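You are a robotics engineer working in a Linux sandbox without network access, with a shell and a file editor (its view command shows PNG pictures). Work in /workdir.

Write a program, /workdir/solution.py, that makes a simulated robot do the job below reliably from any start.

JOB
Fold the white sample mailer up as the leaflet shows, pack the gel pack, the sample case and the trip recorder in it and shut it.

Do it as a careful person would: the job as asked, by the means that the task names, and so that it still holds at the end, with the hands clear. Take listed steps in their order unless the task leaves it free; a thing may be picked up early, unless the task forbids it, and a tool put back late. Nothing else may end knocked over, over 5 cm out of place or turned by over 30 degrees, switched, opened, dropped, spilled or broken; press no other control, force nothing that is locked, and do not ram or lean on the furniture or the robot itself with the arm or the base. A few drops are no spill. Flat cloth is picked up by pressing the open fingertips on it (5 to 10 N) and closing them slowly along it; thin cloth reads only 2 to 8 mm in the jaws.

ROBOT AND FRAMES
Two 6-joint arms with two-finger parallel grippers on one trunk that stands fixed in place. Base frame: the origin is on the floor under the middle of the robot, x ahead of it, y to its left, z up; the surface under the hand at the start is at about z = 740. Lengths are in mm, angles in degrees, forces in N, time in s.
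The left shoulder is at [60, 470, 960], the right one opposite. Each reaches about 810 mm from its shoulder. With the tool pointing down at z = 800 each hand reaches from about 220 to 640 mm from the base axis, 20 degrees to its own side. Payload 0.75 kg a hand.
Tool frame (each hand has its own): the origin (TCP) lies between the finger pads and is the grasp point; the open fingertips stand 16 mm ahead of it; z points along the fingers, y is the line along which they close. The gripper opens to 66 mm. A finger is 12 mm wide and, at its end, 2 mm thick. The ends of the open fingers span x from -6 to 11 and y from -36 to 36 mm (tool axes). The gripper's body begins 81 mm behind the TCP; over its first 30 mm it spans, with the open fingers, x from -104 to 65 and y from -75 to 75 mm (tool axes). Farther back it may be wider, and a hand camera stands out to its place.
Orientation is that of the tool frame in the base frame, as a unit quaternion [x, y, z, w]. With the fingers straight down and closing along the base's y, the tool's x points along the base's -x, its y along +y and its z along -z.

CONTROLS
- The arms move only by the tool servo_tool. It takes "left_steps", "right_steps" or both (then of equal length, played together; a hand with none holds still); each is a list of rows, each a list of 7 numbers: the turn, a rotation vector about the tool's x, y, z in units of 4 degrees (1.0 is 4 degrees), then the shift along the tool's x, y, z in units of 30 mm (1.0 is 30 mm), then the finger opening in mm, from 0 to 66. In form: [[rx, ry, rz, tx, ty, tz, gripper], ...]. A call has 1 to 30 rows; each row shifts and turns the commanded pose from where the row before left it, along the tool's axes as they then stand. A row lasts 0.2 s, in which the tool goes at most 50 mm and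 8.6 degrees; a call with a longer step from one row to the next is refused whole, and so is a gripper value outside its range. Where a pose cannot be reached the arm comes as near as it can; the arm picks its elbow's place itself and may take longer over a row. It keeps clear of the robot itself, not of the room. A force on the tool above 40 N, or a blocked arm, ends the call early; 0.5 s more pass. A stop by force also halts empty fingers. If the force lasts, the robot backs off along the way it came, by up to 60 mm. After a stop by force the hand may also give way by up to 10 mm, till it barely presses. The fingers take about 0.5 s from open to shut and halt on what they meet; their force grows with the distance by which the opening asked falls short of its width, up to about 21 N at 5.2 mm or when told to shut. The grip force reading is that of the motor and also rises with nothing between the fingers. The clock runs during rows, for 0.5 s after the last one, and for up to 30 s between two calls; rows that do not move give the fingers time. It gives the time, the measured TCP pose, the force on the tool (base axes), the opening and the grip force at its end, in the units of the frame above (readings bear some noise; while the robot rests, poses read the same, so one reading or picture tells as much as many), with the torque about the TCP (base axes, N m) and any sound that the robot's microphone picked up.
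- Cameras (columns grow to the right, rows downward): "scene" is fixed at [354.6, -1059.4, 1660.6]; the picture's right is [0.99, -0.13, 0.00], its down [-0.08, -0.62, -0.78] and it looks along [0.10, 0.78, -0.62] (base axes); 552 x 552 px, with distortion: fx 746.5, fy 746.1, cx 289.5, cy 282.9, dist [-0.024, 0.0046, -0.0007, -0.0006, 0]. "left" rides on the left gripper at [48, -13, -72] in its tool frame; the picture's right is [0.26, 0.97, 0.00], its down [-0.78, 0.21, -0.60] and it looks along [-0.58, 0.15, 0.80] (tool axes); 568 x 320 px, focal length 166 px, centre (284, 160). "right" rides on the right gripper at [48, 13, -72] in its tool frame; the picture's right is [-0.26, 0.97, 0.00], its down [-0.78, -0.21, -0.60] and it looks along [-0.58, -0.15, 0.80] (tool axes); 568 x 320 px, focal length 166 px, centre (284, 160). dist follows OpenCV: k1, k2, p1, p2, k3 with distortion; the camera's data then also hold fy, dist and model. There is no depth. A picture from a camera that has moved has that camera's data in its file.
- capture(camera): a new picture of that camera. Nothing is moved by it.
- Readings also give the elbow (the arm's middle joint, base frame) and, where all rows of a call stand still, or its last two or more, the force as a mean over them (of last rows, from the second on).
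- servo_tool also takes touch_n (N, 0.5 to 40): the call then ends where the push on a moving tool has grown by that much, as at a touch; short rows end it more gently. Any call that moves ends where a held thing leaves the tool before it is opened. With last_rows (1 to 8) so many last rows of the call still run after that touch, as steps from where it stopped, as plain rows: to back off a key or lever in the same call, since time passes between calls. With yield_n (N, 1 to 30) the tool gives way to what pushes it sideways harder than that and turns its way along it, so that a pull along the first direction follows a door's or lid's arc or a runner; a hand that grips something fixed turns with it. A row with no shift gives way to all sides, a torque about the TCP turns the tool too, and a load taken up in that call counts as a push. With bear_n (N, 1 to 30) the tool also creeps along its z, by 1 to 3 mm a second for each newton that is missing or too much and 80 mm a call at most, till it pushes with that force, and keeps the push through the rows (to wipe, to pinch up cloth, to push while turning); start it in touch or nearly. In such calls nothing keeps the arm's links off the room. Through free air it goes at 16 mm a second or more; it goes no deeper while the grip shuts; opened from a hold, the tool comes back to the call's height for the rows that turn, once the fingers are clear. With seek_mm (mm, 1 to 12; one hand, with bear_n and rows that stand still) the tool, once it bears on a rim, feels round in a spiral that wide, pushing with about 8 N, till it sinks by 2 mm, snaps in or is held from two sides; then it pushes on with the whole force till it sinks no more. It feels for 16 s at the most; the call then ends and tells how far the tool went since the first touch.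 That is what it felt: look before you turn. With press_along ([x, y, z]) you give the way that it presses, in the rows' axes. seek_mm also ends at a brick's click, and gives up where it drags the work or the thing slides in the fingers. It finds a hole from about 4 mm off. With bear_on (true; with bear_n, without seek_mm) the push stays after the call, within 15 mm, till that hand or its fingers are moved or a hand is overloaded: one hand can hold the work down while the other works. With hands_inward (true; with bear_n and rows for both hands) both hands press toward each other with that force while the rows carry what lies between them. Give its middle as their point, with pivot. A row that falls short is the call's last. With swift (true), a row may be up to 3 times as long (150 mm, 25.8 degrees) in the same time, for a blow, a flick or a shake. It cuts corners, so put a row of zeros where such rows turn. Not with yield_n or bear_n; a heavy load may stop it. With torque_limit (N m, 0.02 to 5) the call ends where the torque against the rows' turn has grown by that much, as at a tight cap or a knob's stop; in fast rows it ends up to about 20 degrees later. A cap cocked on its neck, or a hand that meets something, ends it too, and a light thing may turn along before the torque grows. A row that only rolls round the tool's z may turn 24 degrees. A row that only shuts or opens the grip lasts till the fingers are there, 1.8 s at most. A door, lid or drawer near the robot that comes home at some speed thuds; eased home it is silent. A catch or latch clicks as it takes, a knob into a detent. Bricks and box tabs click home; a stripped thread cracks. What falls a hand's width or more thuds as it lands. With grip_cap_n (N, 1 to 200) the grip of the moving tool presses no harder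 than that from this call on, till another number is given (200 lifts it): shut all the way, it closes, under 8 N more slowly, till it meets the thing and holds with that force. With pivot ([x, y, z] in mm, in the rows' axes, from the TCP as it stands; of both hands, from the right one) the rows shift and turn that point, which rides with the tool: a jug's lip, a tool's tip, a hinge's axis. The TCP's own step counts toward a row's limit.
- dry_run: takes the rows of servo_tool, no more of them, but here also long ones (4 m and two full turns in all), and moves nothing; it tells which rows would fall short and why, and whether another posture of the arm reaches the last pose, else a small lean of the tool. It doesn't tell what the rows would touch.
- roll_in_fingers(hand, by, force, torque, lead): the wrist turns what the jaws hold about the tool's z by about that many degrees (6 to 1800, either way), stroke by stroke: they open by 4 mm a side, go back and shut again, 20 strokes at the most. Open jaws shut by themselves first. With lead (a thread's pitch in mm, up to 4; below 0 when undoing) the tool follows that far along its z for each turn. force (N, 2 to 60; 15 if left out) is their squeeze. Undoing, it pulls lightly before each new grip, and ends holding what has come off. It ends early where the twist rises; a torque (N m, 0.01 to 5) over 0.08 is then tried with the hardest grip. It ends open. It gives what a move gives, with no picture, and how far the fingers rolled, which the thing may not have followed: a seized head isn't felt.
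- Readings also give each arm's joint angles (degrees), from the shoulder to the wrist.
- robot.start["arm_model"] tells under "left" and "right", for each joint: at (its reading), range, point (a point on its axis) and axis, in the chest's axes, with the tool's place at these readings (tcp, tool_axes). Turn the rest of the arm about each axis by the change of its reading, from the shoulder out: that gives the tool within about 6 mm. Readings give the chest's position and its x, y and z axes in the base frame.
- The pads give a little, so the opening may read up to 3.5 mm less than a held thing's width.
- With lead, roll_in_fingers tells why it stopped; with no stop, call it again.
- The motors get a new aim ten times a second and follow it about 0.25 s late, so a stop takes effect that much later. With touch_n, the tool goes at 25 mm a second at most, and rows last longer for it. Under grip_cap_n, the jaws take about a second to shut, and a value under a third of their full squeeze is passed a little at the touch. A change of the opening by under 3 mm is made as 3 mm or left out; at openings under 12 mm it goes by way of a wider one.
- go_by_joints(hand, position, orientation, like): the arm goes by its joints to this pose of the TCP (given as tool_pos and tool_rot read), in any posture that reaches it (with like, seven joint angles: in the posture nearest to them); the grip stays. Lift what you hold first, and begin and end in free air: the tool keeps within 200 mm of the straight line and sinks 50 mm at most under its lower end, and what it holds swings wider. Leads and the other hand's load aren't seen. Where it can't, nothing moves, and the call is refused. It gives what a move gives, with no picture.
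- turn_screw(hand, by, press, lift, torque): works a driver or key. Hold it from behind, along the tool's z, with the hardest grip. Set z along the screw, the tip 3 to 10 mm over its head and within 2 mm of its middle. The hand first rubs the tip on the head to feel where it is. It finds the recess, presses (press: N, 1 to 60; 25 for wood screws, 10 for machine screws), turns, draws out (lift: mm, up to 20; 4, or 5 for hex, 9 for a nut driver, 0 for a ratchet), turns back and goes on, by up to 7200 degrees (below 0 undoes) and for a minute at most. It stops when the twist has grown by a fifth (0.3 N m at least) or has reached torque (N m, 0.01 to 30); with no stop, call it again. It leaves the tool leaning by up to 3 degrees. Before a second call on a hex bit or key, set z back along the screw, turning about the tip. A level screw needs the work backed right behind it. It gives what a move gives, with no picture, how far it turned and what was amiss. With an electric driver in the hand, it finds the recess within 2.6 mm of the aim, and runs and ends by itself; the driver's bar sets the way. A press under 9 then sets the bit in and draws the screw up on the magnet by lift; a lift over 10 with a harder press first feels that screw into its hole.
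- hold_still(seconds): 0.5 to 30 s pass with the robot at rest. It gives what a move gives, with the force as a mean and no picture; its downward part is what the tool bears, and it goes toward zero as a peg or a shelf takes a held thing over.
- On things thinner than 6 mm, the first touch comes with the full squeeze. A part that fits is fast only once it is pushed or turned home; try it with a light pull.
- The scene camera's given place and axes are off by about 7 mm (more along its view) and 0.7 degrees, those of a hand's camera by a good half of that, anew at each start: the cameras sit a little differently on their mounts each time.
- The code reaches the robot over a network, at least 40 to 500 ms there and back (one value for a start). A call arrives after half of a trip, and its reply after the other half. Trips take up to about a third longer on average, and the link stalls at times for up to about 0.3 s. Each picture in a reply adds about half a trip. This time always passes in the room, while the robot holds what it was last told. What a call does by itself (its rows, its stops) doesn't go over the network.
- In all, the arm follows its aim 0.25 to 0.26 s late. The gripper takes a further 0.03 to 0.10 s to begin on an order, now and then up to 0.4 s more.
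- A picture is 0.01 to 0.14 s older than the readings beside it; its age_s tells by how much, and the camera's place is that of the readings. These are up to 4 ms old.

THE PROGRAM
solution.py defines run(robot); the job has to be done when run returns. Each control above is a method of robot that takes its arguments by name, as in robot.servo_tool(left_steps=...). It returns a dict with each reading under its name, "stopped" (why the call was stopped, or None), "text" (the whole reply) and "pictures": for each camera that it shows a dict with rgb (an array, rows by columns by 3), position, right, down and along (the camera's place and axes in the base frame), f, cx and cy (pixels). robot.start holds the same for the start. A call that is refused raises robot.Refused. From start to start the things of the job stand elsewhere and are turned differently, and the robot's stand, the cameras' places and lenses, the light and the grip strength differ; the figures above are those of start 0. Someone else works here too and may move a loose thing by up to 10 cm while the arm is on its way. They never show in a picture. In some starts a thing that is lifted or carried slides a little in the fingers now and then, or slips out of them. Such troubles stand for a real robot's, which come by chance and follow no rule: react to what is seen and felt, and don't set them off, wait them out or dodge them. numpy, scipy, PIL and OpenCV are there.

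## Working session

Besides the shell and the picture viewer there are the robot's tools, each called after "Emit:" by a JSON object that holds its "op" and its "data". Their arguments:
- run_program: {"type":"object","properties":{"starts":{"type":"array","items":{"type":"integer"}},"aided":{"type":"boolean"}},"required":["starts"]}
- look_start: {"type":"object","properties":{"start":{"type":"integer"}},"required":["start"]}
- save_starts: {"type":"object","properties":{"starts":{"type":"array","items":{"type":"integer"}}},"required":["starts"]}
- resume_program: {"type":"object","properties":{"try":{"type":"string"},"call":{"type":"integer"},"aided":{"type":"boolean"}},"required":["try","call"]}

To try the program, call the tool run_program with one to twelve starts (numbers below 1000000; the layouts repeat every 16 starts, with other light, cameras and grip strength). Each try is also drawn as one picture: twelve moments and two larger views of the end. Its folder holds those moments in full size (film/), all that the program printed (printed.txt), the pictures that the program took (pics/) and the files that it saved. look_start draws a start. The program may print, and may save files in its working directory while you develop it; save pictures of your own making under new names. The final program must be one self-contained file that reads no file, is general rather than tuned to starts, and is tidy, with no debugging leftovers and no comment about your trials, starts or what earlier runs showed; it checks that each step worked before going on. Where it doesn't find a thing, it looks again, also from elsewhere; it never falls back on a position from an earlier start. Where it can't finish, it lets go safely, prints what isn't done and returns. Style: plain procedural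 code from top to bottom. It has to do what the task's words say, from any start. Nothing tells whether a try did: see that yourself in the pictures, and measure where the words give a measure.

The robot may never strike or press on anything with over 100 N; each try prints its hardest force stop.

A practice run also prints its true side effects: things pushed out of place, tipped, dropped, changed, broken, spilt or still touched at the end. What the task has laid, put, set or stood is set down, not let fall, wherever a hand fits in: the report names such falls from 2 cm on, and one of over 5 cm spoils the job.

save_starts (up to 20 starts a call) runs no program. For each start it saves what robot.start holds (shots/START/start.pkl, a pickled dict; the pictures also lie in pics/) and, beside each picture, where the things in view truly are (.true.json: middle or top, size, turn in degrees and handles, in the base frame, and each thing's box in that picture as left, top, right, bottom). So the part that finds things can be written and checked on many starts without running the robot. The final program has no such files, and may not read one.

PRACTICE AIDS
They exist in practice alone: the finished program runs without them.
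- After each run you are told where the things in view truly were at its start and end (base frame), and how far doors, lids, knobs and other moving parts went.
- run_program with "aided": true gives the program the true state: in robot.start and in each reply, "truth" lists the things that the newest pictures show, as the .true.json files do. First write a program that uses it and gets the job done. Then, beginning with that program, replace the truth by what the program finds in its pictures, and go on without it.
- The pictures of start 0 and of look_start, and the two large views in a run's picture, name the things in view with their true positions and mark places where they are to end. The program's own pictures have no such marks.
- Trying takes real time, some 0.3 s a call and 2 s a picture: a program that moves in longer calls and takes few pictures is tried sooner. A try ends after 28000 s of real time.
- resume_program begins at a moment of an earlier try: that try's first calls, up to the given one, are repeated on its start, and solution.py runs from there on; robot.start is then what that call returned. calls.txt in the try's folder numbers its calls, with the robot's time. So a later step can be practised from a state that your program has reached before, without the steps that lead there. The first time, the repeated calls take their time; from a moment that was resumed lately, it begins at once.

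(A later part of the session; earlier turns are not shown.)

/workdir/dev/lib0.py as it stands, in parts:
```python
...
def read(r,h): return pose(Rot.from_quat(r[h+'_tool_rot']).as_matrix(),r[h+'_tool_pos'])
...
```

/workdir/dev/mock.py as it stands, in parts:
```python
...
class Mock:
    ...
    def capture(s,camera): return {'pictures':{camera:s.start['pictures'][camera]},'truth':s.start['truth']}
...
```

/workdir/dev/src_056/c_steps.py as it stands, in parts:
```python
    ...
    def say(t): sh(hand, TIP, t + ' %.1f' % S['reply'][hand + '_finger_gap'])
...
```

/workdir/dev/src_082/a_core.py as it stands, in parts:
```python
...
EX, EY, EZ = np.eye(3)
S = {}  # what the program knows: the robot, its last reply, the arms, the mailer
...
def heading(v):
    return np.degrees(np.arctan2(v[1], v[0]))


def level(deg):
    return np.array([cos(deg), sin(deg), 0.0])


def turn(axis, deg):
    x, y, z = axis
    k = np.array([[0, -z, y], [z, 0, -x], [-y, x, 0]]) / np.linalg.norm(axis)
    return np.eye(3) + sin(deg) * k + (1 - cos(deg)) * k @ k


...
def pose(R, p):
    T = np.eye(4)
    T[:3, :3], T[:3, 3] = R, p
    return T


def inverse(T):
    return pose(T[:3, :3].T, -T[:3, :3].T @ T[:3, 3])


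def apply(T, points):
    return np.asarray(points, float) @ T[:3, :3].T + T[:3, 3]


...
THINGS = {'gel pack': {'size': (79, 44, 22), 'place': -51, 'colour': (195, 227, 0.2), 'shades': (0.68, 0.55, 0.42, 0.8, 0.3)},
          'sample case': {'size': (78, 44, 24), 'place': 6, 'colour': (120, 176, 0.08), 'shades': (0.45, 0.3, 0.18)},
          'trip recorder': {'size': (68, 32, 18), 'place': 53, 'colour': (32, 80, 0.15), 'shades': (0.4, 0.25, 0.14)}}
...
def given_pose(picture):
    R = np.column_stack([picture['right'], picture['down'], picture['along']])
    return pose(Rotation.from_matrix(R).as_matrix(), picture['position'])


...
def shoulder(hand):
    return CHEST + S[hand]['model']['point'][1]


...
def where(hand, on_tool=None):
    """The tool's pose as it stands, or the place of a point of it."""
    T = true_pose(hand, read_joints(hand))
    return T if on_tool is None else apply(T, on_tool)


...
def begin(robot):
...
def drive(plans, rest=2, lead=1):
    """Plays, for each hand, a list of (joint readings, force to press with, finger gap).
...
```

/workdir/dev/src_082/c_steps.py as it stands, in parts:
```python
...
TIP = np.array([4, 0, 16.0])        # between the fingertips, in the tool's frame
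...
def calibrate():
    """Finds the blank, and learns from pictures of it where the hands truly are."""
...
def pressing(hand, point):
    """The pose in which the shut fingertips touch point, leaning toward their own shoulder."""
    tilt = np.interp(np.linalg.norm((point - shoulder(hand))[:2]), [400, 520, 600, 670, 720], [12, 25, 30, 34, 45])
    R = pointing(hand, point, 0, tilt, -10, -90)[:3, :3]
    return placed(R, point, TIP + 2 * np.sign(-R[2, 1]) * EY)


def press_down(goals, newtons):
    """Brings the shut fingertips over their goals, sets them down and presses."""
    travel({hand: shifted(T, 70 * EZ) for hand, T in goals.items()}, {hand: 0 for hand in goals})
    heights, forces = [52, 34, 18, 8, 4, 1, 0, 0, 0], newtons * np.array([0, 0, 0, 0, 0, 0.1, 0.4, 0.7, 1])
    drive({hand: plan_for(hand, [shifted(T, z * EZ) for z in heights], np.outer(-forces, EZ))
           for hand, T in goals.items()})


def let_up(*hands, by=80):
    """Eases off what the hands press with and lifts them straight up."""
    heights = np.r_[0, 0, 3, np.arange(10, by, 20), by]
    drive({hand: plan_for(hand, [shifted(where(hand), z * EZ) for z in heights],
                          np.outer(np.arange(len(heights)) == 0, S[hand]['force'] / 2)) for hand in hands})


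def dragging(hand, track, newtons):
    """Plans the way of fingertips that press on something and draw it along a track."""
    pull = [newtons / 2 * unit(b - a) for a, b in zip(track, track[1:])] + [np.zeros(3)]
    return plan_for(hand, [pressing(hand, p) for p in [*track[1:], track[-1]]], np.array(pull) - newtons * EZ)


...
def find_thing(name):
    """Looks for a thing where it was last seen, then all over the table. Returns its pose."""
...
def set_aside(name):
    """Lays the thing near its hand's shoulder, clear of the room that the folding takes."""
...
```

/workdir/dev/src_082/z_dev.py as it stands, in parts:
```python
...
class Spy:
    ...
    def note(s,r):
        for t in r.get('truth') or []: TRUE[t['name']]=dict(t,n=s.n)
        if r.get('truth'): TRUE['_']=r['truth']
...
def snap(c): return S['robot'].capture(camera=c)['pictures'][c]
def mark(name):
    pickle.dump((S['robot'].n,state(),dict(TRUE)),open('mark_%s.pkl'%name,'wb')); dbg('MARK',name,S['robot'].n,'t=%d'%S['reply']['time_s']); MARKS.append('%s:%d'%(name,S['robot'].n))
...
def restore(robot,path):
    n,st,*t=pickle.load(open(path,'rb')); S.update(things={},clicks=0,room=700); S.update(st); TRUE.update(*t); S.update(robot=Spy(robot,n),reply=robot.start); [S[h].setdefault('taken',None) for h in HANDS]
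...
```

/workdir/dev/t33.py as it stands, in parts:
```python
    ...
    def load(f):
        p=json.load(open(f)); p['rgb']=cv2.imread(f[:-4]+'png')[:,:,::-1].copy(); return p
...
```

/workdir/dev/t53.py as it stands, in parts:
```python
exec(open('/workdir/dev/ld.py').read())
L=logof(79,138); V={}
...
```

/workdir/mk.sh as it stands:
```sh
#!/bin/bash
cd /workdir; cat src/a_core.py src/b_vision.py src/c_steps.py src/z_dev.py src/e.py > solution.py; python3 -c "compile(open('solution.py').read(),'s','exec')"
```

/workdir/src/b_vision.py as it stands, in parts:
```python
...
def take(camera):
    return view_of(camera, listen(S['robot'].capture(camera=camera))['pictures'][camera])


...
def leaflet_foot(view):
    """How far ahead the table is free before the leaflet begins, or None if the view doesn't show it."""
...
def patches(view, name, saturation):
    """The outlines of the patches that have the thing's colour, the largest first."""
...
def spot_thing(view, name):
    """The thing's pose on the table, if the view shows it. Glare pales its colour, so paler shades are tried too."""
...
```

```bash
cd /workdir && python3 - <<'EOF'
from PIL import Image
import glob
fs=['079_right','087_right','095_right','097_right']
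im=Image.new('RGB',(1136,640))
for i,f in enumerate(fs): im.paste(Image.open(f'runs/082_start153/pics/{f}.png'),((i%2)*568,(i//2)*320))
im.save('v/a.png')
EOF
cat src/z_dev.py | head -150; cat dev/ld.py; ls dev
```

```text
# ---- dev only
import pickle, time, glob, os
np.set_printoptions(precision=1,suppress=True,linewidth=200)
LOG=[]; LAST={}; DBG=[]; TRUE={}; MOCK=False; CHEAT=False
def dbg(*a): DBG.append(' '.join(str(b) for b in a))
def say(*a): dbg(*a); print(*a)
class Spy:
    def __init__(s,robot,n=0): s.r=robot; s.n=n; s.start=robot.start; s.Refused=robot.Refused; s.tag=''; s.note(robot.start)
    def note(s,r):
        for t in r.get('truth') or []: TRUE[t['name']]=dict(t,n=s.n)
        if r.get('truth'): TRUE['_']=r['truth']
    def __getattr__(s,k):
        f=getattr(s.r,k)
        def g(**kw):
            s.n+=1; r=f(**kw); s.note(r)
            if r.get('stopped'): say(s.n,'STOP',r['stopped'][:90],who())
            odd=[x for x in (r.get('text') or '').split('\n') if x.strip() and x.split(':')[0] not in r and k!='capture']
            if odd and not r.get('stopped'): dbg(s.n,'TEXT',' / '.join(odd)[:300],who())
            if r.get('heard'): say(s.n,'HEARD',repr(r['heard']),who())
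            if k=='capture':
                c=kw['camera']
                LOG.append(dict(cam=c,tag=who(),pic=r['pictures'][c],truth=r.get('truth'),angles=tangles(),B=trueB(),r={a:b for a,b in S['reply'].items() if a not in('pictures','truth')},n=s.n,S=state()))
            return r
        return g
def who():
    import inspect
    names=[f.function for f in inspect.stack(0)]
    return '<'.join([n for n in names[:names.index('main') if 'main' in names else None] if n not in('who','g','play','drive','follow','work','braced','take','<lambda>','dsurvey','steps')][:3])
def state():
    import copy
    return copy.deepcopy({k:v for k,v in S.items() if k not in('robot','reply')})
def savelog(): pickle.dump(LOG,open('log.pkl','wb')); open('dbg.txt','w').write('\n'.join(DBG)+'\n')
def snap(c): return S['robot'].capture(camera=c)['pictures'][c]
def mark(name):
    pickle.dump((S['robot'].n,state(),dict(TRUE)),open('mark_%s.pkl'%name,'wb')); dbg('MARK',name,S['robot'].n,'t=%d'%S['reply']['time_s']); MARKS.append('%s:%d'%(name,S['robot'].n))
MARKS=[]
def restore(robot,path):
    n,st,*t=pickle.load(open(path,'rb')); S.update(things={},clicks=0,room=700); S.update(st); TRUE.update(*t); S.update(robot=Spy(robot,n),reply=robot.start); [S[h].setdefault('taken',None) for h in HANDS]
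SHORT={'left side':'sL','right side':'sR','left front ear':'feL','right front ear':'feR','left back ear':'beL','right back ear':'beR','front wall':'front','wall top':'top','inner wall':'inner','back wall':'back','lid':'lid','left lid wing':'wL','right lid wing':'wR','lid flap':'flap'}
LONG={v:k.replace('lid wing','wing').replace('lid flap','flap') for k,v in SHORT.items()}
def tangles(): return {SHORT[n[20:]]:t['now'] for n,t in TRUE.items() if 'now' in t}
def tbox():
    t=TRUE.get('white sample mailer')
    return t and (t['centre'],t['yaw'],t['tilt'])
def trueB():
    T={t['name'][20:]:t for t in TRUE.get('_',[]) if t['name'].startswith('white')}
    m=TRUE.get('white sample mailer')
    if m is None: return None
    a=np.radians(m['yaw']); B=pose(turn(EZ,m['yaw']),[*m['centre'][:2],740])
    piv={'back wall':(0,56.6),'front wall':(0,-56.6),'left side':(-91.5,0),'right side':(91.5,0)}; A=tangles()
    if abs(A.get('lid',9))+abs(A.get('back',9))<3: piv['lid flap']=(0,202.7); piv['lid']=(0,99.7);piv['left lid wing']=(-87,151.4);piv['right lid wing']=(87,151.4)
    A=[piv[k] for k in piv if k in T]; Bq=[T[k]['pivot'][:2] for k in piv if k in T]
    if len(A)>1:
        A=np.array(A,float);Bq=np.array(Bq,float); a0=A-A.mean(0); b0=Bq-Bq.mean(0)
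        num=(a0[:,0]*b0[:,1]-a0[:,1]*b0[:,0]).sum()+8000*np.sin(a); den=(a0*b0).sum()+8000*np.cos(a); a=np.arctan2(num,den)
        B[:3,:3]=turn(EZ,np.degrees(a)); B[:2,3]=Bq.mean(0)-B[:2,:2]@A.mean(0)
    return B
def sh(h,on=(0,0,16),tag='',B=None):
    B=mailer() if B is None else B; r=S['reply']; I=inverse(B)
    on=np.array(on,float); f=lambda v:' '.join('%.1f'%a for a in v); t=tbox(); A=tangles()
    ch={k:v for k,v in A.items() if abs(v-LAST.get(k,0))>0.9}; LAST.update(ch)
    dbg(S['robot'].n,tag,h[0],'w',f(apply(I@aim(h),on)),'| at',f(apply(I,where(h,on))),'| F',' '.join('%d'%a for a in I[:3,:3]@np.array(r[h+'_wrist_force'])),'g%.1f'%r[h+'_grip_force'],'|',t and '%d %d %d t%d'%(*t[0][:2],t[1],t[2]),' '.join('%s=%.1f'%kv for kv in ch.items()))
def cheat():
    B=trueB(); believe('mailer',[*B[:2,3],heading(B[:3,0])],[1,1,0.5])
    for k,v in tangles().items(): believe(LONG[k],v,2 if abs(v)>2 else .1)
def errors():
    B=trueB()
    if B is None: return 'est %s %s'%(S['x'][AT['mailer']],{k:round(angle_of(n)) for k,n in LONG.items() if abs(angle_of(n))>2})
    d=difference(B,mailer())
    return 'err %.1f %.1f %.1f '%(d[0],d[1],d[5])+' '.join('%s %d/%d'%(k,angle_of(LONG[k]),v) for k,v in tangles().items() if abs(angle_of(LONG[k])-v)>2.5)
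_survey=survey; _locate=locate; _spot=spot_thing
def survey(hand,*panels,**kw):
    n=len(LOG)
    try: _survey(hand,*panels,**kw)
    finally:
        for l in LOG[n:]: l['panels']=panels
        dbg(S['robot'].n,'survey',hand[0],*panels,errors())
def locate(view,far=(),panels=(),least=0.3):
    ok=_locate(view,far,panels,least)
    if not ok or far or 'calibrate' in who(): dbg(S['robot'].n,'locate',view['camera'],far,ok,view['res'],errors())
    return ok
def spot_thing(view,name):
    P=_spot(view,name); t=TRUE.get(name)
    dbg(S['robot'].n,'spot',view['camera'],name,'q%.2f'%view['res'],None if P is None else (P[:2,3],round(heading(P[:3,0]))),t and (t['centre'],t['yaw']+90,t['tilt']))
    return P
STEPS=[('cal',calibrate),('clear',clear_table),('sides',fold_sides),('ears',fold_ears),('rolled',fold_front),('open',lambda:attempt(raise_back,'left')),('flap',fold_wings_and_flap),
       ('gel',lambda:attempt(pack,'gel pack')),('sample',lambda:attempt(pack,'sample case')),('trip',lambda:attempt(pack,'trip recorder')),('shut',lambda:attempt(shut,'left'))]
full=run
def steps(after=None,last='shut'):
    names=[n for n,_ in STEPS]
    for n,f in STEPS[names.index(after)+1 if after else 0:names.index(last)+1]:
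        f(); mark(n)
def run(robot):
    try: main(robot)
    except Exception as e:
        import traceback; say('EXC',repr(e),[(f.name,f.lineno) for f in traceback.extract_tb(e.__traceback__)][2:])
    finally: savelog(); print(*MARKS)
for f in ('a_core','b_vision','c_steps','z_dev'): exec(compile(open(f'/workdir/src/{f}.py').read(),f,'exec'))
def fresh(k):
    class R: start=pickle.load(open(f'/workdir/shots/{k%16}/start.pkl','rb'))
    begin(R); return R.start
def rundir(n,k=None): return sorted(glob.glob('/workdir/runs/%03d_start%s'%(n,'*' if k is None else k)))[0]
def logof(n,k=None): return pickle.load(open(rundir(n,k)+'/log.pkl','rb'))
def enter(l):
    import copy
    S.update(copy.deepcopy(l['S'])); S['reply']=l['r']; return view_of(l['cam'],l['pic'])
def grid(ims,cols,name='/workdir/v/a.png'):
    ims=list(ims)
    while len(ims)%cols: ims.append(ims[0]*0)
    cv2.imwrite(name,np.vstack([np.hstack(ims[i:i+cols]) for i in range(0,len(ims),cols)]))
def bright(v,sc=1):
    im=(255*(v['rgb'][:,:,::-1]/255.)**0.8).astype(np.uint8)
    return cv2.resize(im,None,fx=sc,fy=sc,interpolation=cv2.INTER_CUBIC)
def overlay(v,sc=1,x=None,crop=None):
    x=S['x'] if x is None else x; im=bright(v,sc)
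    mis,_=match_edges(v,x,2,~family([])); shown,good,px=v['dbg']; r=np.full(len(px),9.); 
    if good.any(): r[good]=abs(mis(x))
    for u,s,e in zip(px,shown,r):
        if s: cv2.circle(im,tuple(int(a) for a in ((u+.5)*sc-.5)*4),int(2+1*sc),(0,200,0) if e<.8 else (0,0,255),-1,cv2.LINE_AA,2)
    return im
def label(im,t): cv2.putText(im,t,(4,14),0,.45,(0,255,255),1,cv2.LINE_AA); return im
an.py
b_vision_outline.py
c_steps_076.py
cal.pkl
cal.py
cal2.py
col.py
e.py
e052.py
e056.py
env.py
f1.py
f2.py
final_066.py
final_069.py
final_074.py
final_075.py
final_082.py
frc.py
geom.py
lay.py
ld.py
lib0.py
m1.py
mock.py
montage.py
rect.py
rect2.py
sheet.py
src_056
src_057
src_061
src_062
src_066
src_070
src_074
src_075
src_077
src_078
src_079
src_082
sub.py
t1.py
t10.py
t11.py
t12.py
t13.py
t14.py
t15.py
t16.py
t17.py
t18.py
t2.py
t3.py
t30.py
t31.py
t32.py
t33.py
t34.py
t35.py
t36.py
t4.py
t40.py
t41.py
t42.py
t43.py
t44.py
t45.py
t46.py
t47.py
t48.py
t49.py
t5.py
t50.py
t51.py
t52.py
t53.py
t6.py
t7.py
t8.py
t9.py
unused.py
vis0.py
```

View /workdir/v/a.png

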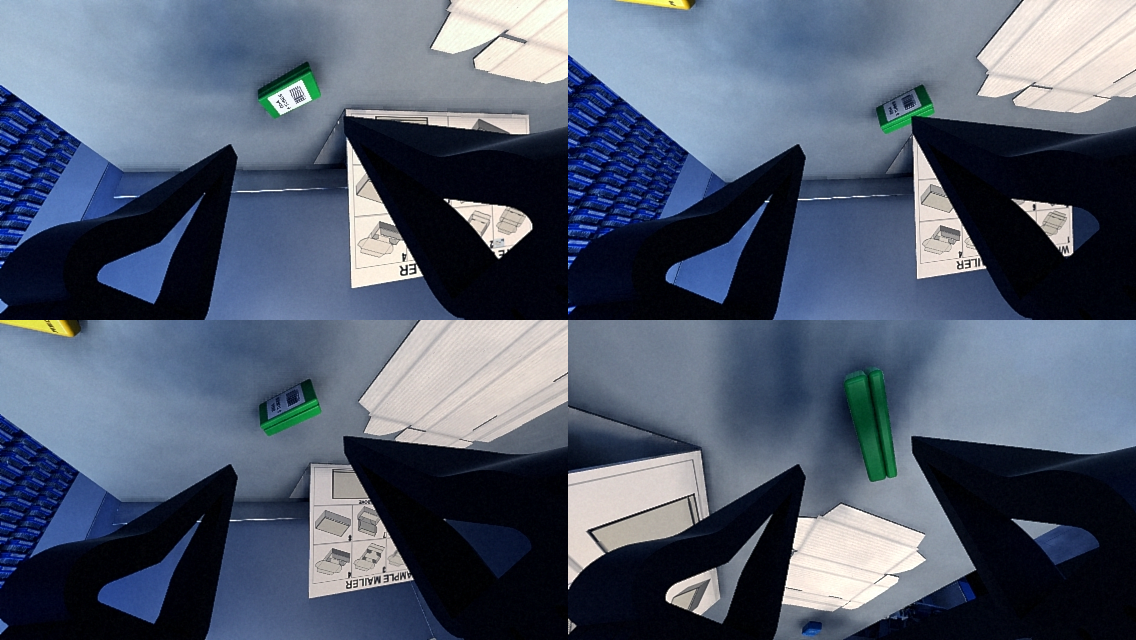

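```bash
cd /workdir && grep -n "def draw_nearer" -A14 src/c_steps.py && grep -n "def pick" -A24 src/c_steps.py && grep -n "def spot_thing" -A20 src/b_vision.py && cat > src/e.py <<'EOF'
def show(hand,name,tag):
    snap(hand); t=TRUE.get(name)
    P=pose(turn(EZ,t['yaw']+90),t['centre'])
    say(S['robot'].n,tag,t['centre'],t['yaw']+90,'tilt',t['tilt'],'age',S['robot'].n-t['n'],'tip in thing',apply(inverse(P),where(hand,TIP)),'F',S['reply'][hand+'_wrist_force'])
def main(robot):
    begin(Spy(robot)); calibrate()
    view = take('scene')
    S['room'] = leaflet_foot(view) or 600
    for name in THINGS: S['things'][name] = spot_thing(view, name)
    set_aside('trip recorder'); mark('rec')
    name='sample case'; hand='right'
    place=find_thing(name); show(hand,name,'found'); say(place[:3,3],heading(place[:3,0]))
    length, _, height = THINGS[name]['size']
    ends = apply(place, [[s * (length / 2 - 11), 0, height] for s in (1, -1)])
    start = min(ends, key=lambda p: np.linalg.norm(p - shoulder(hand)))
    track = start + np.outer(np.linspace(0, 80, 9), level(heading(shoulder(hand) - start)))
    press_down({hand: pressing(hand, start)}, 4); show(hand,name,'pressed')
    plan=dragging(hand, track, 4)
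    for i in range(len(plan)):
        drive({hand: plan[i:i+1]},rest=0); show(hand,name,'drag')
    let_up(hand); show(hand,name,'up')
EOF
./mk.sh
```

```text
858:def draw_nearer(hand, name, place):
859-    """Presses on the near end of a thing that lies too far off, and draws it toward the shoulder."""
860-    length, _, height = THINGS[name]['size']
861-    ends = apply(place, [[s * (length / 2 - 11), 0, height] for s in (1, -1)])
862-    start = min(ends, key=lambda p: np.linalg.norm(p - shoulder(hand)))
863-    track = start + np.outer(np.linspace(0, 80, 9), level(heading(shoulder(hand) - start)))
864-    press_down({hand: pressing(hand, start)}, 4)
865-    sh(hand, TIP, 'on thing', np.eye(4))  #D
866-    drive({hand: dragging(hand, track, 4)})
867-    sh(hand, TIP, 'drawn', np.eye(4))  #D
868-    let_up(hand)
869-    S['things'][name] = shifted(place, track[-1] - start)
870-
871-
872-def holds(hand, name):
876:def pick(hand, name, T):
877-    """Checks from above that the thing still lies at the grip T, then takes it. Returns whether it is held."""
878-    place = S['things'][name]
879-    travel({hand: shifted(T, 60 * EZ)}, {hand: 66})
880-    seen = spot_thing(take(hand), name)
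881-    if seen is None:
882-        return False
883-    S['things'][name] = seen = seen @ pose(turn(EZ, 180 * (seen[:3, 0] @ place[:3, 0] < 0)), 0)
884-    shift, swing = np.linalg.norm(difference(place, seen).reshape(2, 3), axis=1)
885-    T = seen @ inverse(place) @ T
886-    if shift > 20 or swing > 20 or posture_for(hand, T) is None:
887-        return False
888-    follow(hand, line(aim(hand), shifted(T, 35 * EZ), 14) + line(shifted(T, 35 * EZ), T, 12))
889-    sh(hand, TIP, 'down', seen)  #D
890-    follow(hand, [T] * 2, gap=0)
891-    sh(hand, TIP, 'picked %.1f' % S['reply'][hand + '_finger_gap'], seen)  #D
892-    S[hand]['taken'] = name, T
893-    if holds(hand, name):
894-        follow(hand, [shifted(T, z * EZ) for z in (5, 15, 30)])
895-    if not holds(hand, name):
896-        let_go(hand, 66)
897-    return holds(hand, name)
898-
899-
900-def grip_as_seen(hand, name, grip):
446:def spot_thing(view, name):
447-    """The thing's pose on the table, if the view shows it. Glare pales its colour, so paler shades are tried too."""
448-    found = [(None, 0.72)]
449-    for saturation in THINGS[name]['shades']:
450-        loops, tried = patches(view, name, saturation), []
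451-        for loop in loops[:12]:
452-            middle = loop.mean(0)
453-            (x, y, _), depth = under_pixel(view, middle, 15)
454-            near = [i for i, o in enumerate(loops) if np.linalg.norm(o.mean(0) - middle) < 75 * view['f'] / depth]
455-            if 170 < x < 820 and abs(y) < 560 and near not in tried:
456-                tried.append(near)
457-                found += [fit_thing(view, name, np.vstack([loops[i] for i in near]), pose(turn(EZ, yaw), [x, y, TABLE]), [0, 1, 5])
458-                          for yaw in (0, 60, 120)]
459-        if max(agreement for _, agreement in found) > 0.92:
460-            break
461-    view['res'] = max(q for _, q in found[1:] + [(0, 0)])  #D
462-    return max(found, key=lambda result: result[1])[0]
```

Emit:
{"op": "run_program", "data": {"starts": [153], "aided": true}}

```text
start 153: the program ran to its end; ended at 116 s after 63 calls; force stops 0; side effects: none; picture: runs/083_start153/film.png
truly, at the start (base frame, mm): white sample mailer middle [446.0, 132.0, 741.0], turned 178.0 degrees; gel pack middle [332.0, 322.0, 751.0], turned 46.0 degrees; white sample mailer inside top [446.0, 130.0, 743.0], turned 178.0 degrees; sample case middle [635.0, -225.0, 752.0], turned -142.0 degrees; trip recorder middle [462.0, -342.0, 749.0], turned 3.0 degrees; white sample mailer wall top middle [450.0, 235.0, 741.0], turned to -0.0 degrees (shut 90.0, open 0.0); white sample mailer inner wall middle [451.0, 260.0, 741.0], turned to 0.0 degrees (shut 90.0, open 0.0); white sample mailer front wall middle [449.0, 210.0, 741.0], turned to -0.0 degrees (shut 90.0, open 0.0); white sample mailer right lid wing middle [337.0, -17.0, 741.0], turned to 0.0 degrees (shut 90.0, open 0.0);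 white sample mailer lid flap middle [437.0, -88.0, 741.0], turned to 0.0 degrees (shut 90.0, open 0.0); white sample mailer right front ear middle [336.0, 217.0, 741.0], turned to -0.0 degrees (shut 90.0, open 0.0); white sample mailer lid middle [440.0, -19.0, 741.0], turned to -0.0 degrees (shut 90.0, open 0.0); white sample mailer left front ear middle [562.0, 208.0, 741.0], turned to -0.0 degrees (shut 90.0, open 0.0); white sample mailer right side middle [333.0, 137.0, 741.0], turned to 0.0 degrees (shut 90.0, open 0.0); white sample mailer right back ear middle [330.0, 59.0, 741.0], turned to 0.0 degrees (shut 90.0, open 0.0); white sample mailer left side middle [559.0, 127.0, 741.0], turned to 0.0 degrees (shut 90.0, open 0.0)
truly, at the end (base frame, mm): white sample mailer middle [446.0, 132.0, 741.0], turned 178.0 degrees; gel pack middle [332.0, 322.0, 751.0], turned 46.0 degrees; white sample mailer inside top [446.0, 130.0, 743.0], turned 178.0 degrees; sample case middle [565.0, -257.0, 752.0], turned -140.0 degrees; trip recorder middle [481.0, -450.0, 749.0], turned -179.0 degrees; white sample mailer right front ear middle [336.0, 217.0, 741.0], turned to -0.0 degrees (shut 90.0, open 0.0); white sample mailer inner wall middle [451.0, 260.0, 741.0], turned to 0.0 degrees (shut 90.0, open 0.0); white sample mailer lid flap middle [437.0, -88.0, 741.0], turned to 0.0 degrees (shut 90.0, open 0.0); white sample mailer wall top middle [450.0, 235.0, 741.0], turned to -0.0 degrees (shut 90.0, open 0.0); white sample mailer front wall middle [449.0, 210.0, 741.0], turned to -0.0 degrees (shut 90.0, open 0.0); white sample mailer left lid wing middle [542.0, -26.0, 741.0], turned to 0.0 degrees (shut 90.0, open 0.0); white sample mailer right side middle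 [333.0, 137.0, 741.0], turned to 0.0 degrees (shut 90.0, open 0.0); white sample mailer lid middle [440.0, -19.0, 741.0], turned to -0.0 degrees (shut 90.0, open 0.0); white sample mailer right back ear middle [330.0, 59.0, 741.0], turned to 0.0 degrees (shut 90.0, open 0.0); white sample mailer left front ear middle [562.0, 208.0, 741.0], turned to -0.0 degrees (shut 90.0, open 0.0); white sample mailer left back ear middle [556.0, 50.0, 741.0], turned to 0.0 degrees (shut 90.0, open 0.0)
truly, parts that move: white sample mailer wall top turns from 90 (shut) to 0 (open) degrees: -0 at the start, -0 to -0 on the way, -0 at the end; white sample mailer inner wall turns from 90 (shut) to 0 (open) degrees: 0 at the start, 0 to 0 on the way, 0 at the end; white sample mailer front wall turns from 90 (shut) to 0 (open) degrees: -0 at the start, -0 to -0 on the way, -0 at the end; white sample mailer right lid wing turns from 90 (shut) to 0 (open) degrees: 0 at the start, 0 to 0 on the way, 0 at the end; white sample mailer lid flap turns from 90 (shut) to 0 (open) degrees: 0 at the start, 0 to 0 on the way, 0 at the end; white sample mailer right front ear turns from 90 (shut) to 0 (open) degrees: -0 at the start, -0 to -0 on the way, -0 at the end; white sample mailer lid turns from 90 (shut) to 0 (open) degrees: -0 at the start, -0 to -0 on the way, -0 at the end; white sample mailer left front ear turns from 90 (shut) to 0 (open) degrees: -0 at the start, -0 to -0 on the way, -0 at the end
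40 found [635.0, -225.0, 752.0] -52.0 tilt 0 age 0 tip in thing [-22.7 -75.3 138.3] F [0.8, -0.5, -0.6]
[ 639.5 -218.9  740. ] -51.77696753758538
43 pressed [634.0, -224.0, 752.0] -51.0 tilt 0 age 0 tip in thing [-28.2   8.8  14.5] F [-9.4, -3.8, 4.9]
45 drag [626.0, -228.0, 752.0] -51.0 tilt 0 age 0 tip in thing [-28.1   9.6  14.4] F [11.8, 5.1, 0.6]
47 drag [616.0, -233.0, 752.0] -51.0 tilt 0 age 0 tip in thing [-28.5   9.8  14.6] F [12.9, 5.2, 0.5]
49 drag [608.0, -237.0, 752.0] -51.0 tilt 0 age 0 tip in thing [-28.3   9.8  14.5] F [13.0, 5.2, 1.2]
51 drag [599.0, -240.0, 752.0] -51.0 tilt 0 age 0 tip in thing [-28.2   9.6  14.4] F [12.2, 5.3, 1.4]
53 drag [591.0, -245.0, 752.0] -51.0 tilt 0 age 0 tip in thing [-28.4   9.2  14.3] F [12.1, 6.0, 2.0]
55 drag [582.0, -249.0, 752.0] -51.0 tilt 0 age 0 tip in thing [-28.5   9.   14.6] F [11.6, 4.0, 0.2]
57 drag [574.0, -253.0, 752.0] -51.0 tilt 0 age 0 tip in thing [-28.5   9.5  14.4] F [12.0, 3.8, 1.5]
59 drag [565.0, -257.0, 752.0] -50.0 tilt 0 age 0 tip in thing [-28.3   9.7  14.7] F [11.7, 5.3, 0.6]
61 drag [565.0, -257.0, 752.0] -50.0 tilt 0 age 0 tip in thing [-28.3   9.5  14.8] F [0.3, 1.0, -2.4]
63 up [565.0, -257.0, 752.0] -50.0 tilt 0 age 0 tip in thing [-28.5   9.7  90.3] F [7.1, 3.3, -2.1]
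rec:37
```

```bash
cd /workdir && cat > src/e.py <<'EOF'
def tp(name):
    t=TRUE[name]; return pose(turn(EZ,t['yaw']+90),t['centre'])
def show(hand,name,tag):
    snap(hand); t=TRUE.get(name)
    say(S['robot'].n,tag,t['centre'],t['yaw']+90,'tilt',t['tilt'],'tip in thing',apply(inverse(tp(name)),where(hand,TIP)))
def main(robot):
    restore(robot,'/workdir/runs/083_start153/mark_rec.pkl')
    name='sample case'; hand='right'
    for off,way in (((0,5),None),((-24,0),-1),((24,0),1),((0,0),None),((0,-4),None),((0,-8),None),((0,-12),None)):
        place=find_thing(name); t=TRUE[name]
        say('seen',place[:3,3],heading(place[:3,0]),t['centre'],t['tilt'])
        if t['tilt']>20: break
        start=apply(tp(name),[*off,12])
        d=level(heading(shoulder(hand) - start)) if way is None else way*tp(name)[:3,0]
        track = start + np.outer(np.linspace(0, 30, 4), d)
        press_down({hand: pressing(hand, start)}, 4); show(hand,name,'pressed %s'%(off,))
        drive({hand: dragging(hand, track, 4)[:-1]},rest=0); show(hand,name,'drag')
        let_up(hand)
    mark('tipped')
EOF
./mk.sh
```

```text
(no output)
```

Emit:
{"op": "resume_program", "data": {"try": "083_start153", "call": 37, "aided": true}}

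```text
start 153: the program ran to its end; ended at 202 s after 56 calls; force stops 0; side effects: none; picture: runs/084_start153/film.png
truly, at the start (base frame, mm): white sample mailer middle [446.0, 132.0, 741.0], turned 178.0 degrees; gel pack middle [332.0, 322.0, 751.0], turned 46.0 degrees; white sample mailer inside top [446.0, 130.0, 743.0], turned 178.0 degrees; sample case middle [635.0, -225.0, 752.0], turned -142.0 degrees; trip recorder middle [462.0, -342.0, 749.0], turned 3.0 degrees; white sample mailer wall top middle [450.0, 235.0, 741.0], turned to -0.0 degrees (shut 90.0, open 0.0); white sample mailer inner wall middle [451.0, 260.0, 741.0], turned to 0.0 degrees (shut 90.0, open 0.0); white sample mailer front wall middle [449.0, 210.0, 741.0], turned to -0.0 degrees (shut 90.0, open 0.0); white sample mailer right lid wing middle [337.0, -17.0, 741.0], turned to 0.0 degrees (shut 90.0, open 0.0); white sample mailer lid flap middle [437.0, -88.0, 741.0], turned to 0.0 degrees (shut 90.0, open 0.0); white sample mailer right front ear middle [336.0, 217.0, 741.0], turned to -0.0 degrees (shut 90.0, open 0.0); white sample mailer lid middle [440.0, -19.0, 741.0], turned to -0.0 degrees (shut 90.0, open 0.0); white sample mailer left front ear middle [562.0, 208.0, 741.0], turned to -0.0 degrees (shut 90.0, open 0.0); white sample mailer right side middle [333.0, 137.0, 741.0], turned to 0.0 degrees (shut 90.0, open 0.0); white sample mailer right back ear middle [330.0, 59.0, 741.0], turned to 0.0 degrees (shut 90.0, open 0.0); white sample mailer left side middle [559.0, 127.0, 741.0], turned to 0.0 degrees (shut 90.0, open 0.0)
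truly, at the end (base frame, mm): white sample mailer middle [446.0, 132.0, 741.0], turned 178.0 degrees; gel pack middle [332.0, 322.0, 751.0], turned 46.0 degrees; white sample mailer inside top [446.0, 130.0, 743.0], turned 178.0 degrees; sample case middle [504.0, -276.0, 752.0], turned -140.0 degrees; trip recorder middle [481.0, -450.0, 749.0], turned -179.0 degrees; white sample mailer right front ear middle [336.0, 217.0, 741.0], turned to -0.0 degrees (shut 90.0, open 0.0); white sample mailer inner wall middle [451.0, 260.0, 741.0], turned to 0.0 degrees (shut 90.0, open 0.0); white sample mailer wall top middle [450.0, 235.0, 741.0], turned to -0.0 degrees (shut 90.0, open 0.0); white sample mailer front wall middle [449.0, 210.0, 741.0], turned to -0.0 degrees (shut 90.0, open 0.0); white sample mailer lid flap middle [437.0, -88.0, 741.0], turned to 0.0 degrees (shut 90.0, open 0.0); white sample mailer right side middle [333.0, 137.0, 741.0], turned to 0.0 degrees (shut 90.0, open 0.0); white sample mailer left lid wing middle [542.0, -26.0, 741.0], turned to 0.0 degrees (shut 90.0, open 0.0); white sample mailer lid middle [440.0, -19.0, 741.0], turned to -0.0 degrees (shut 90.0, open 0.0); white sample mailer right back ear middle [330.0, 59.0, 741.0], turned to 0.0 degrees (shut 90.0, open 0.0); white sample mailer left front ear middle [562.0, 208.0, 741.0], turned to -0.0 degrees (shut 90.0, open 0.0); white sample mailer back wall middle [443.0, 54.0, 741.0], turned to -0.0 degrees (shut 90.0, open 0.0)
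truly, parts that move: white sample mailer wall top turns from 90 (shut) to 0 (open) degrees: -0 at the start, -0 to -0 on the way, -0 at the end; white sample mailer inner wall turns from 90 (shut) to 0 (open) degrees: 0 at the start, 0 to 0 on the way, 0 at the end; white sample mailer front wall turns from 90 (shut) to 0 (open) degrees: -0 at the start, -0 to -0 on the way, -0 at the end; white sample mailer right lid wing turns from 90 (shut) to 0 (open) degrees: 0 at the start, 0 to 0 on the way, 0 at the end; white sample mailer lid flap turns from 90 (shut) to 0 (open) degrees: 0 at the start, 0 to 0 on the way, 0 at the end; white sample mailer right front ear turns from 90 (shut) to 0 (open) degrees: -0 at the start, -0 to -0 on the way, -0 at the end; white sample mailer lid turns from 90 (shut) to 0 (open) degrees: -0 at the start, -0 to -0 on the way, -0 at the end; white sample mailer left front ear turns from 90 (shut) to 0 (open) degrees: -0 at the start, -0 to -0 on the way, -0 at the end
seen [ 639.4 -219.5  740. ] -51.83709180827806 [635.0, -225.0, 752.0] 0
42 pressed (0, 5) [636.0, -225.0, 752.0] -52.0 tilt 0 tip in thing [-0.5  5.2 14.7]
44 drag [609.0, -234.0, 752.0] -51.0 tilt 0 tip in thing [ 0.6  5.3 14.7]
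seen [ 612.6 -228.2  740. ] -49.06409596177667 [609.0, -235.0, 752.0] 0
50 pressed (-24, 0) [609.0, -234.0, 752.0] -51.0 tilt 0 tip in thing [-24.4   3.2  14.6]
52 drag [589.0, -208.0, 752.0] -48.0 tilt 0 tip in thing [-24.3   3.7  14.3]
seen [ 593.1 -200.4  740. ] -48.823407580016614 [589.0, -207.0, 752.0] 0
58 pressed (24, 0) [589.0, -207.0, 752.0] -48.0 tilt 0 tip in thing [25.6  1.2 14.4]
60 drag [612.0, -231.0, 752.0] -51.0 tilt 0 tip in thing [25.1  0.9 14.9]
seen [ 617.4 -225.2  740. ] -48.883089587878686 [612.0, -231.0, 752.0] 0
66 pressed (0, 0) [612.0, -231.0, 752.0] -51.0 tilt 0 tip in thing [ 1.6  0.7 14.4]
68 drag [586.0, -242.0, 752.0] -51.0 tilt 0 tip in thing [ 1.   0.8 14.5]
seen [ 589.5 -235.2  740. ] -49.10091915501502 [585.0, -242.0, 752.0] 0
74 pressed (0, -4) [586.0, -242.0, 752.0] -51.0 tilt 0 tip in thing [-0.6 -1.9 14.4]
76 drag [560.0, -254.0, 752.0] -51.0 tilt 0 tip in thing [-0.9 -1.8 14.6]
seen [ 563.8 -247.1  740. ] -51.80524641993345 [559.0, -254.0, 752.0] 0
82 pressed (0, -8) [560.0, -253.0, 752.0] -51.0 tilt 0 tip in thing [ 1.5 -6.7 14.5]
84 drag [531.0, -265.0, 752.0] -51.0 tilt 0 tip in thing [ 1.3 -6.2 14.8]
seen [ 535.7 -258.3  740. ] -48.99897019636203 [531.0, -265.0, 752.0] 0
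90 pressed (0, -12) [530.0, -265.0, 752.0] -50.0 tilt 0 tip in thing [ 1.4 -8.  14.6]
92 drag [504.0, -276.0, 752.0] -50.0 tilt 0 tip in thing [ 1.2 -8.1 14.8]
tipped:93
```

```bash
cd /workdir && cat > dev/t54.py <<'EOF'
exec(open('/workdir/dev/ld.py').read())
import json
from PIL import Image
d='/workdir/runs/082_start153/pics/'
for f in ['028_scene','034_right','037_right','046_right','054_right','079_right','087_right','095_right','097_right','100_right']:
    j=json.load(open(d+f+'.json')); rgb=np.array(Image.open(d+f+'.png').convert('RGB'))
    v=dict(j,rgb=rgb); loops=patches(v,'sample case',0.3)
    C=given_pose(v)
    out=[]
    for l in loops[:1]:
        ray=C[:3,:3]@[*(l.mean(0)-[v['cx'],v['cy']])/v['f'],1]
        out.append([(C[:3,3]+ray*(740+h-C[2,3])/ray[2]).round() for h in (14,22)])
    print(f,j.get('time_s'),C[:3,3],out)
EOF
python3 dev/t54.py; ls runs/082_start153/film; python3 - <<'EOF'
from PIL import Image
import glob
fs=sorted(glob.glob('/workdir/runs/082_start153/film/*'))
print(Image.open(fs[0]).size)
EOF
```

```text
028_scene None [ -84.8  608.  1885.7] [[array([ 610., -191.,  754.]), array([ 605., -186.,  762.])]]
034_right None [ 306.8 -376.6  953. ] [[array([ 639., -222.,  754.]), array([ 626., -228.,  762.])]]
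037_right None [ 472.3 -291.3  889.2] [[array([ 465., -346.,  754.]), array([ 466., -343.,  762.])]]
046_right None [ 463.8 -490.3  871.3] [[array([ 481., -420.,  754.]), array([ 480., -425.,  762.])]]
054_right None [ 322.4 -443.2  954.9] [[array([ 614., -210.,  754.]), array([ 603., -219.,  762.])]]
079_right None [ 485.5 -271.9  950.6] [[array([ 633., -225.,  754.]), array([ 627., -227.,  762.])]]
087_right None [ 414.5 -304.7  951.3] [[array([ 602., -165.,  754.]), array([ 594., -170.,  762.])]]
095_right None [ 387.  -274.1  954.1] [[array([ 539., -206.,  754.]), array([ 532., -208.,  762.])]]
097_right None [ 552.7 -246.4  899.8] [[array([ 522., -217.,  754.]), array([ 524., -219.,  762.])]]
100_right None [ 391.4 -267.6  953. ] [[array([ 538., -206.,  754.]), array([ 532., -208.,  762.])]]
00_0s.png
01_34s.png
02_52s.png
03_77s.png
04_104s.png
05_134s.png
06_159s.png
07_205s.png
08_255s.png
09_327s.png
10_388s.png
11_482s.png
(640, 400)
```

```bash
cd /workdir && cat > src/e.py <<'EOF'
def main(robot):
    r=Spy(robot)
    for c in ('right','scene'):
        r.r.capture(camera=c); r.note(r.r.capture(camera=c))
    print(TRUE.get('sample case'), robot.start['right_tool_pos'], robot.start['right_tool_rot'], robot.start['right_wrist_force'], robot.start['time_s'])
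EOF
./mk.sh
```

```text
(no output)
```

Emit:
{"op": "resume_program", "data": {"try": "082_start153", "call": 62, "aided": true}}

```text
start 153: the program ran to its end; ended at 154 s after 4 calls; force stops 0; side effects: sample case is still touched; picture: runs/085_start153/film.png
truly, at the start (base frame, mm): white sample mailer middle [446.0, 132.0, 741.0], turned 178.0 degrees; gel pack middle [332.0, 322.0, 751.0], turned 46.0 degrees; white sample mailer inside top [446.0, 130.0, 743.0], turned 178.0 degrees; sample case middle [635.0, -225.0, 752.0], turned -142.0 degrees; trip recorder middle [462.0, -342.0, 749.0], turned 3.0 degrees; white sample mailer wall top middle [450.0, 235.0, 741.0], turned to -0.0 degrees (shut 90.0, open 0.0); white sample mailer inner wall middle [451.0, 260.0, 741.0], turned to 0.0 degrees (shut 90.0, open 0.0); white sample mailer front wall middle [449.0, 210.0, 741.0], turned to -0.0 degrees (shut 90.0, open 0.0); white sample mailer right lid wing middle [337.0, -17.0, 741.0], turned to 0.0 degrees (shut 90.0, open 0.0); white sample mailer lid flap middle [437.0, -88.0, 741.0], turned to 0.0 degrees (shut 90.0, open 0.0); white sample mailer right front ear middle [336.0, 217.0, 741.0], turned to -0.0 degrees (shut 90.0, open 0.0); white sample mailer lid middle [440.0, -19.0, 741.0], turned to -0.0 degrees (shut 90.0, open 0.0); white sample mailer left front ear middle [562.0, 208.0, 741.0], turned to -0.0 degrees (shut 90.0, open 0.0); white sample mailer right side middle [333.0, 137.0, 741.0], turned to 0.0 degrees (shut 90.0, open 0.0); white sample mailer right back ear middle [330.0, 59.0, 741.0], turned to 0.0 degrees (shut 90.0, open 0.0); white sample mailer left side middle [559.0, 127.0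, 741.0], turned to 0.0 degrees (shut 90.0, open 0.0)
truly, at the end (base frame, mm): white sample mailer middle [446.0, 132.0, 741.0], turned 178.0 degrees; gel pack middle [377.0, 441.0, 751.0], turned 179.0 degrees; white sample mailer inside top [446.0, 130.0, 743.0], turned 178.0 degrees; sample case middle [611.0, -161.0, 752.0], turned -139.0 degrees; trip recorder middle [479.0, -450.0, 749.0], turned -179.0 degrees; white sample mailer right front ear middle [336.0, 217.0, 741.0], turned to -0.0 degrees (shut 90.0, open 0.0); white sample mailer left lid wing middle [542.0, -26.0, 741.0], turned to 0.0 degrees (shut 90.0, open 0.0); white sample mailer inner wall middle [451.0, 260.0, 741.0], turned to 0.0 degrees (shut 90.0, open 0.0); white sample mailer lid flap middle [437.0, -88.0, 741.0], turned to 0.0 degrees (shut 90.0, open 0.0); white sample mailer wall top middle [450.0, 235.0, 741.0], turned to -0.0 degrees (shut 90.0, open 0.0); white sample mailer front wall middle [449.0, 210.0, 741.0], turned to -0.0 degrees (shut 90.0, open 0.0); white sample mailer right side middle [333.0, 137.0, 741.0], turned to 0.0 degrees (shut 90.0, open 0.0); white sample mailer lid middle [440.0, -19.0, 741.0], turned to -0.0 degrees (shut 90.0, open 0.0); white sample mailer left back ear middle [556.0, 50.0, 741.0], turned to 0.0 degrees (shut 90.0, open 0.0); white sample mailer left front ear middle [562.0, 208.0, 741.0], turned to -0.0 degrees (shut 90.0, open 0.0); white sample mailer right back ear middle [330.0, 59.0, 741.0], turned to 0.0 degrees (shut 90.0, open 0.0)
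truly, parts that move: white sample mailer wall top turns from 90 (shut) to 0 (open) degrees: -0 at the start, -0 to -0 on the way, -0 at the end; white sample mailer inner wall turns from 90 (shut) to 0 (open) degrees: 0 at the start, 0 to 0 on the way, 0 at the end; white sample mailer front wall turns from 90 (shut) to 0 (open) degrees: -0 at the start, -0 to -0 on the way, -0 at the end; white sample mailer right lid wing turns from 90 (shut) to 0 (open) degrees: 0 at the start, 0 to 0 on the way, 0 at the end; white sample mailer lid flap turns from 90 (shut) to 0 (open) degrees: 0 at the start, 0 to 0 on the way, 0 at the end; white sample mailer right front ear turns from 90 (shut) to 0 (open) degrees: -0 at the start, -0 to -0 on the way, -0 at the end; white sample mailer lid turns from 90 (shut) to 0 (open) degrees: -0 at the start, -0 to -0 on the way, -0 at the end; white sample mailer left front ear turns from 90 (shut) to 0 (open) degrees: -0 at the start, -0 to -0 on the way, -0 at the end
{'name': 'sample case', 'centre': [611.0, -161.0, 752.0], 'size': [44.0, 78.0, 24.0], 'yaw': -139.0, 'tilt': 0, 'foot_top_z': [740.0, 764.0], 'n': 0} [614.7, -202.5, 776.0] [0.432, 0.862, 0.231, 0.131] [-10.4, -5.5, 7.3] 153.8
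```

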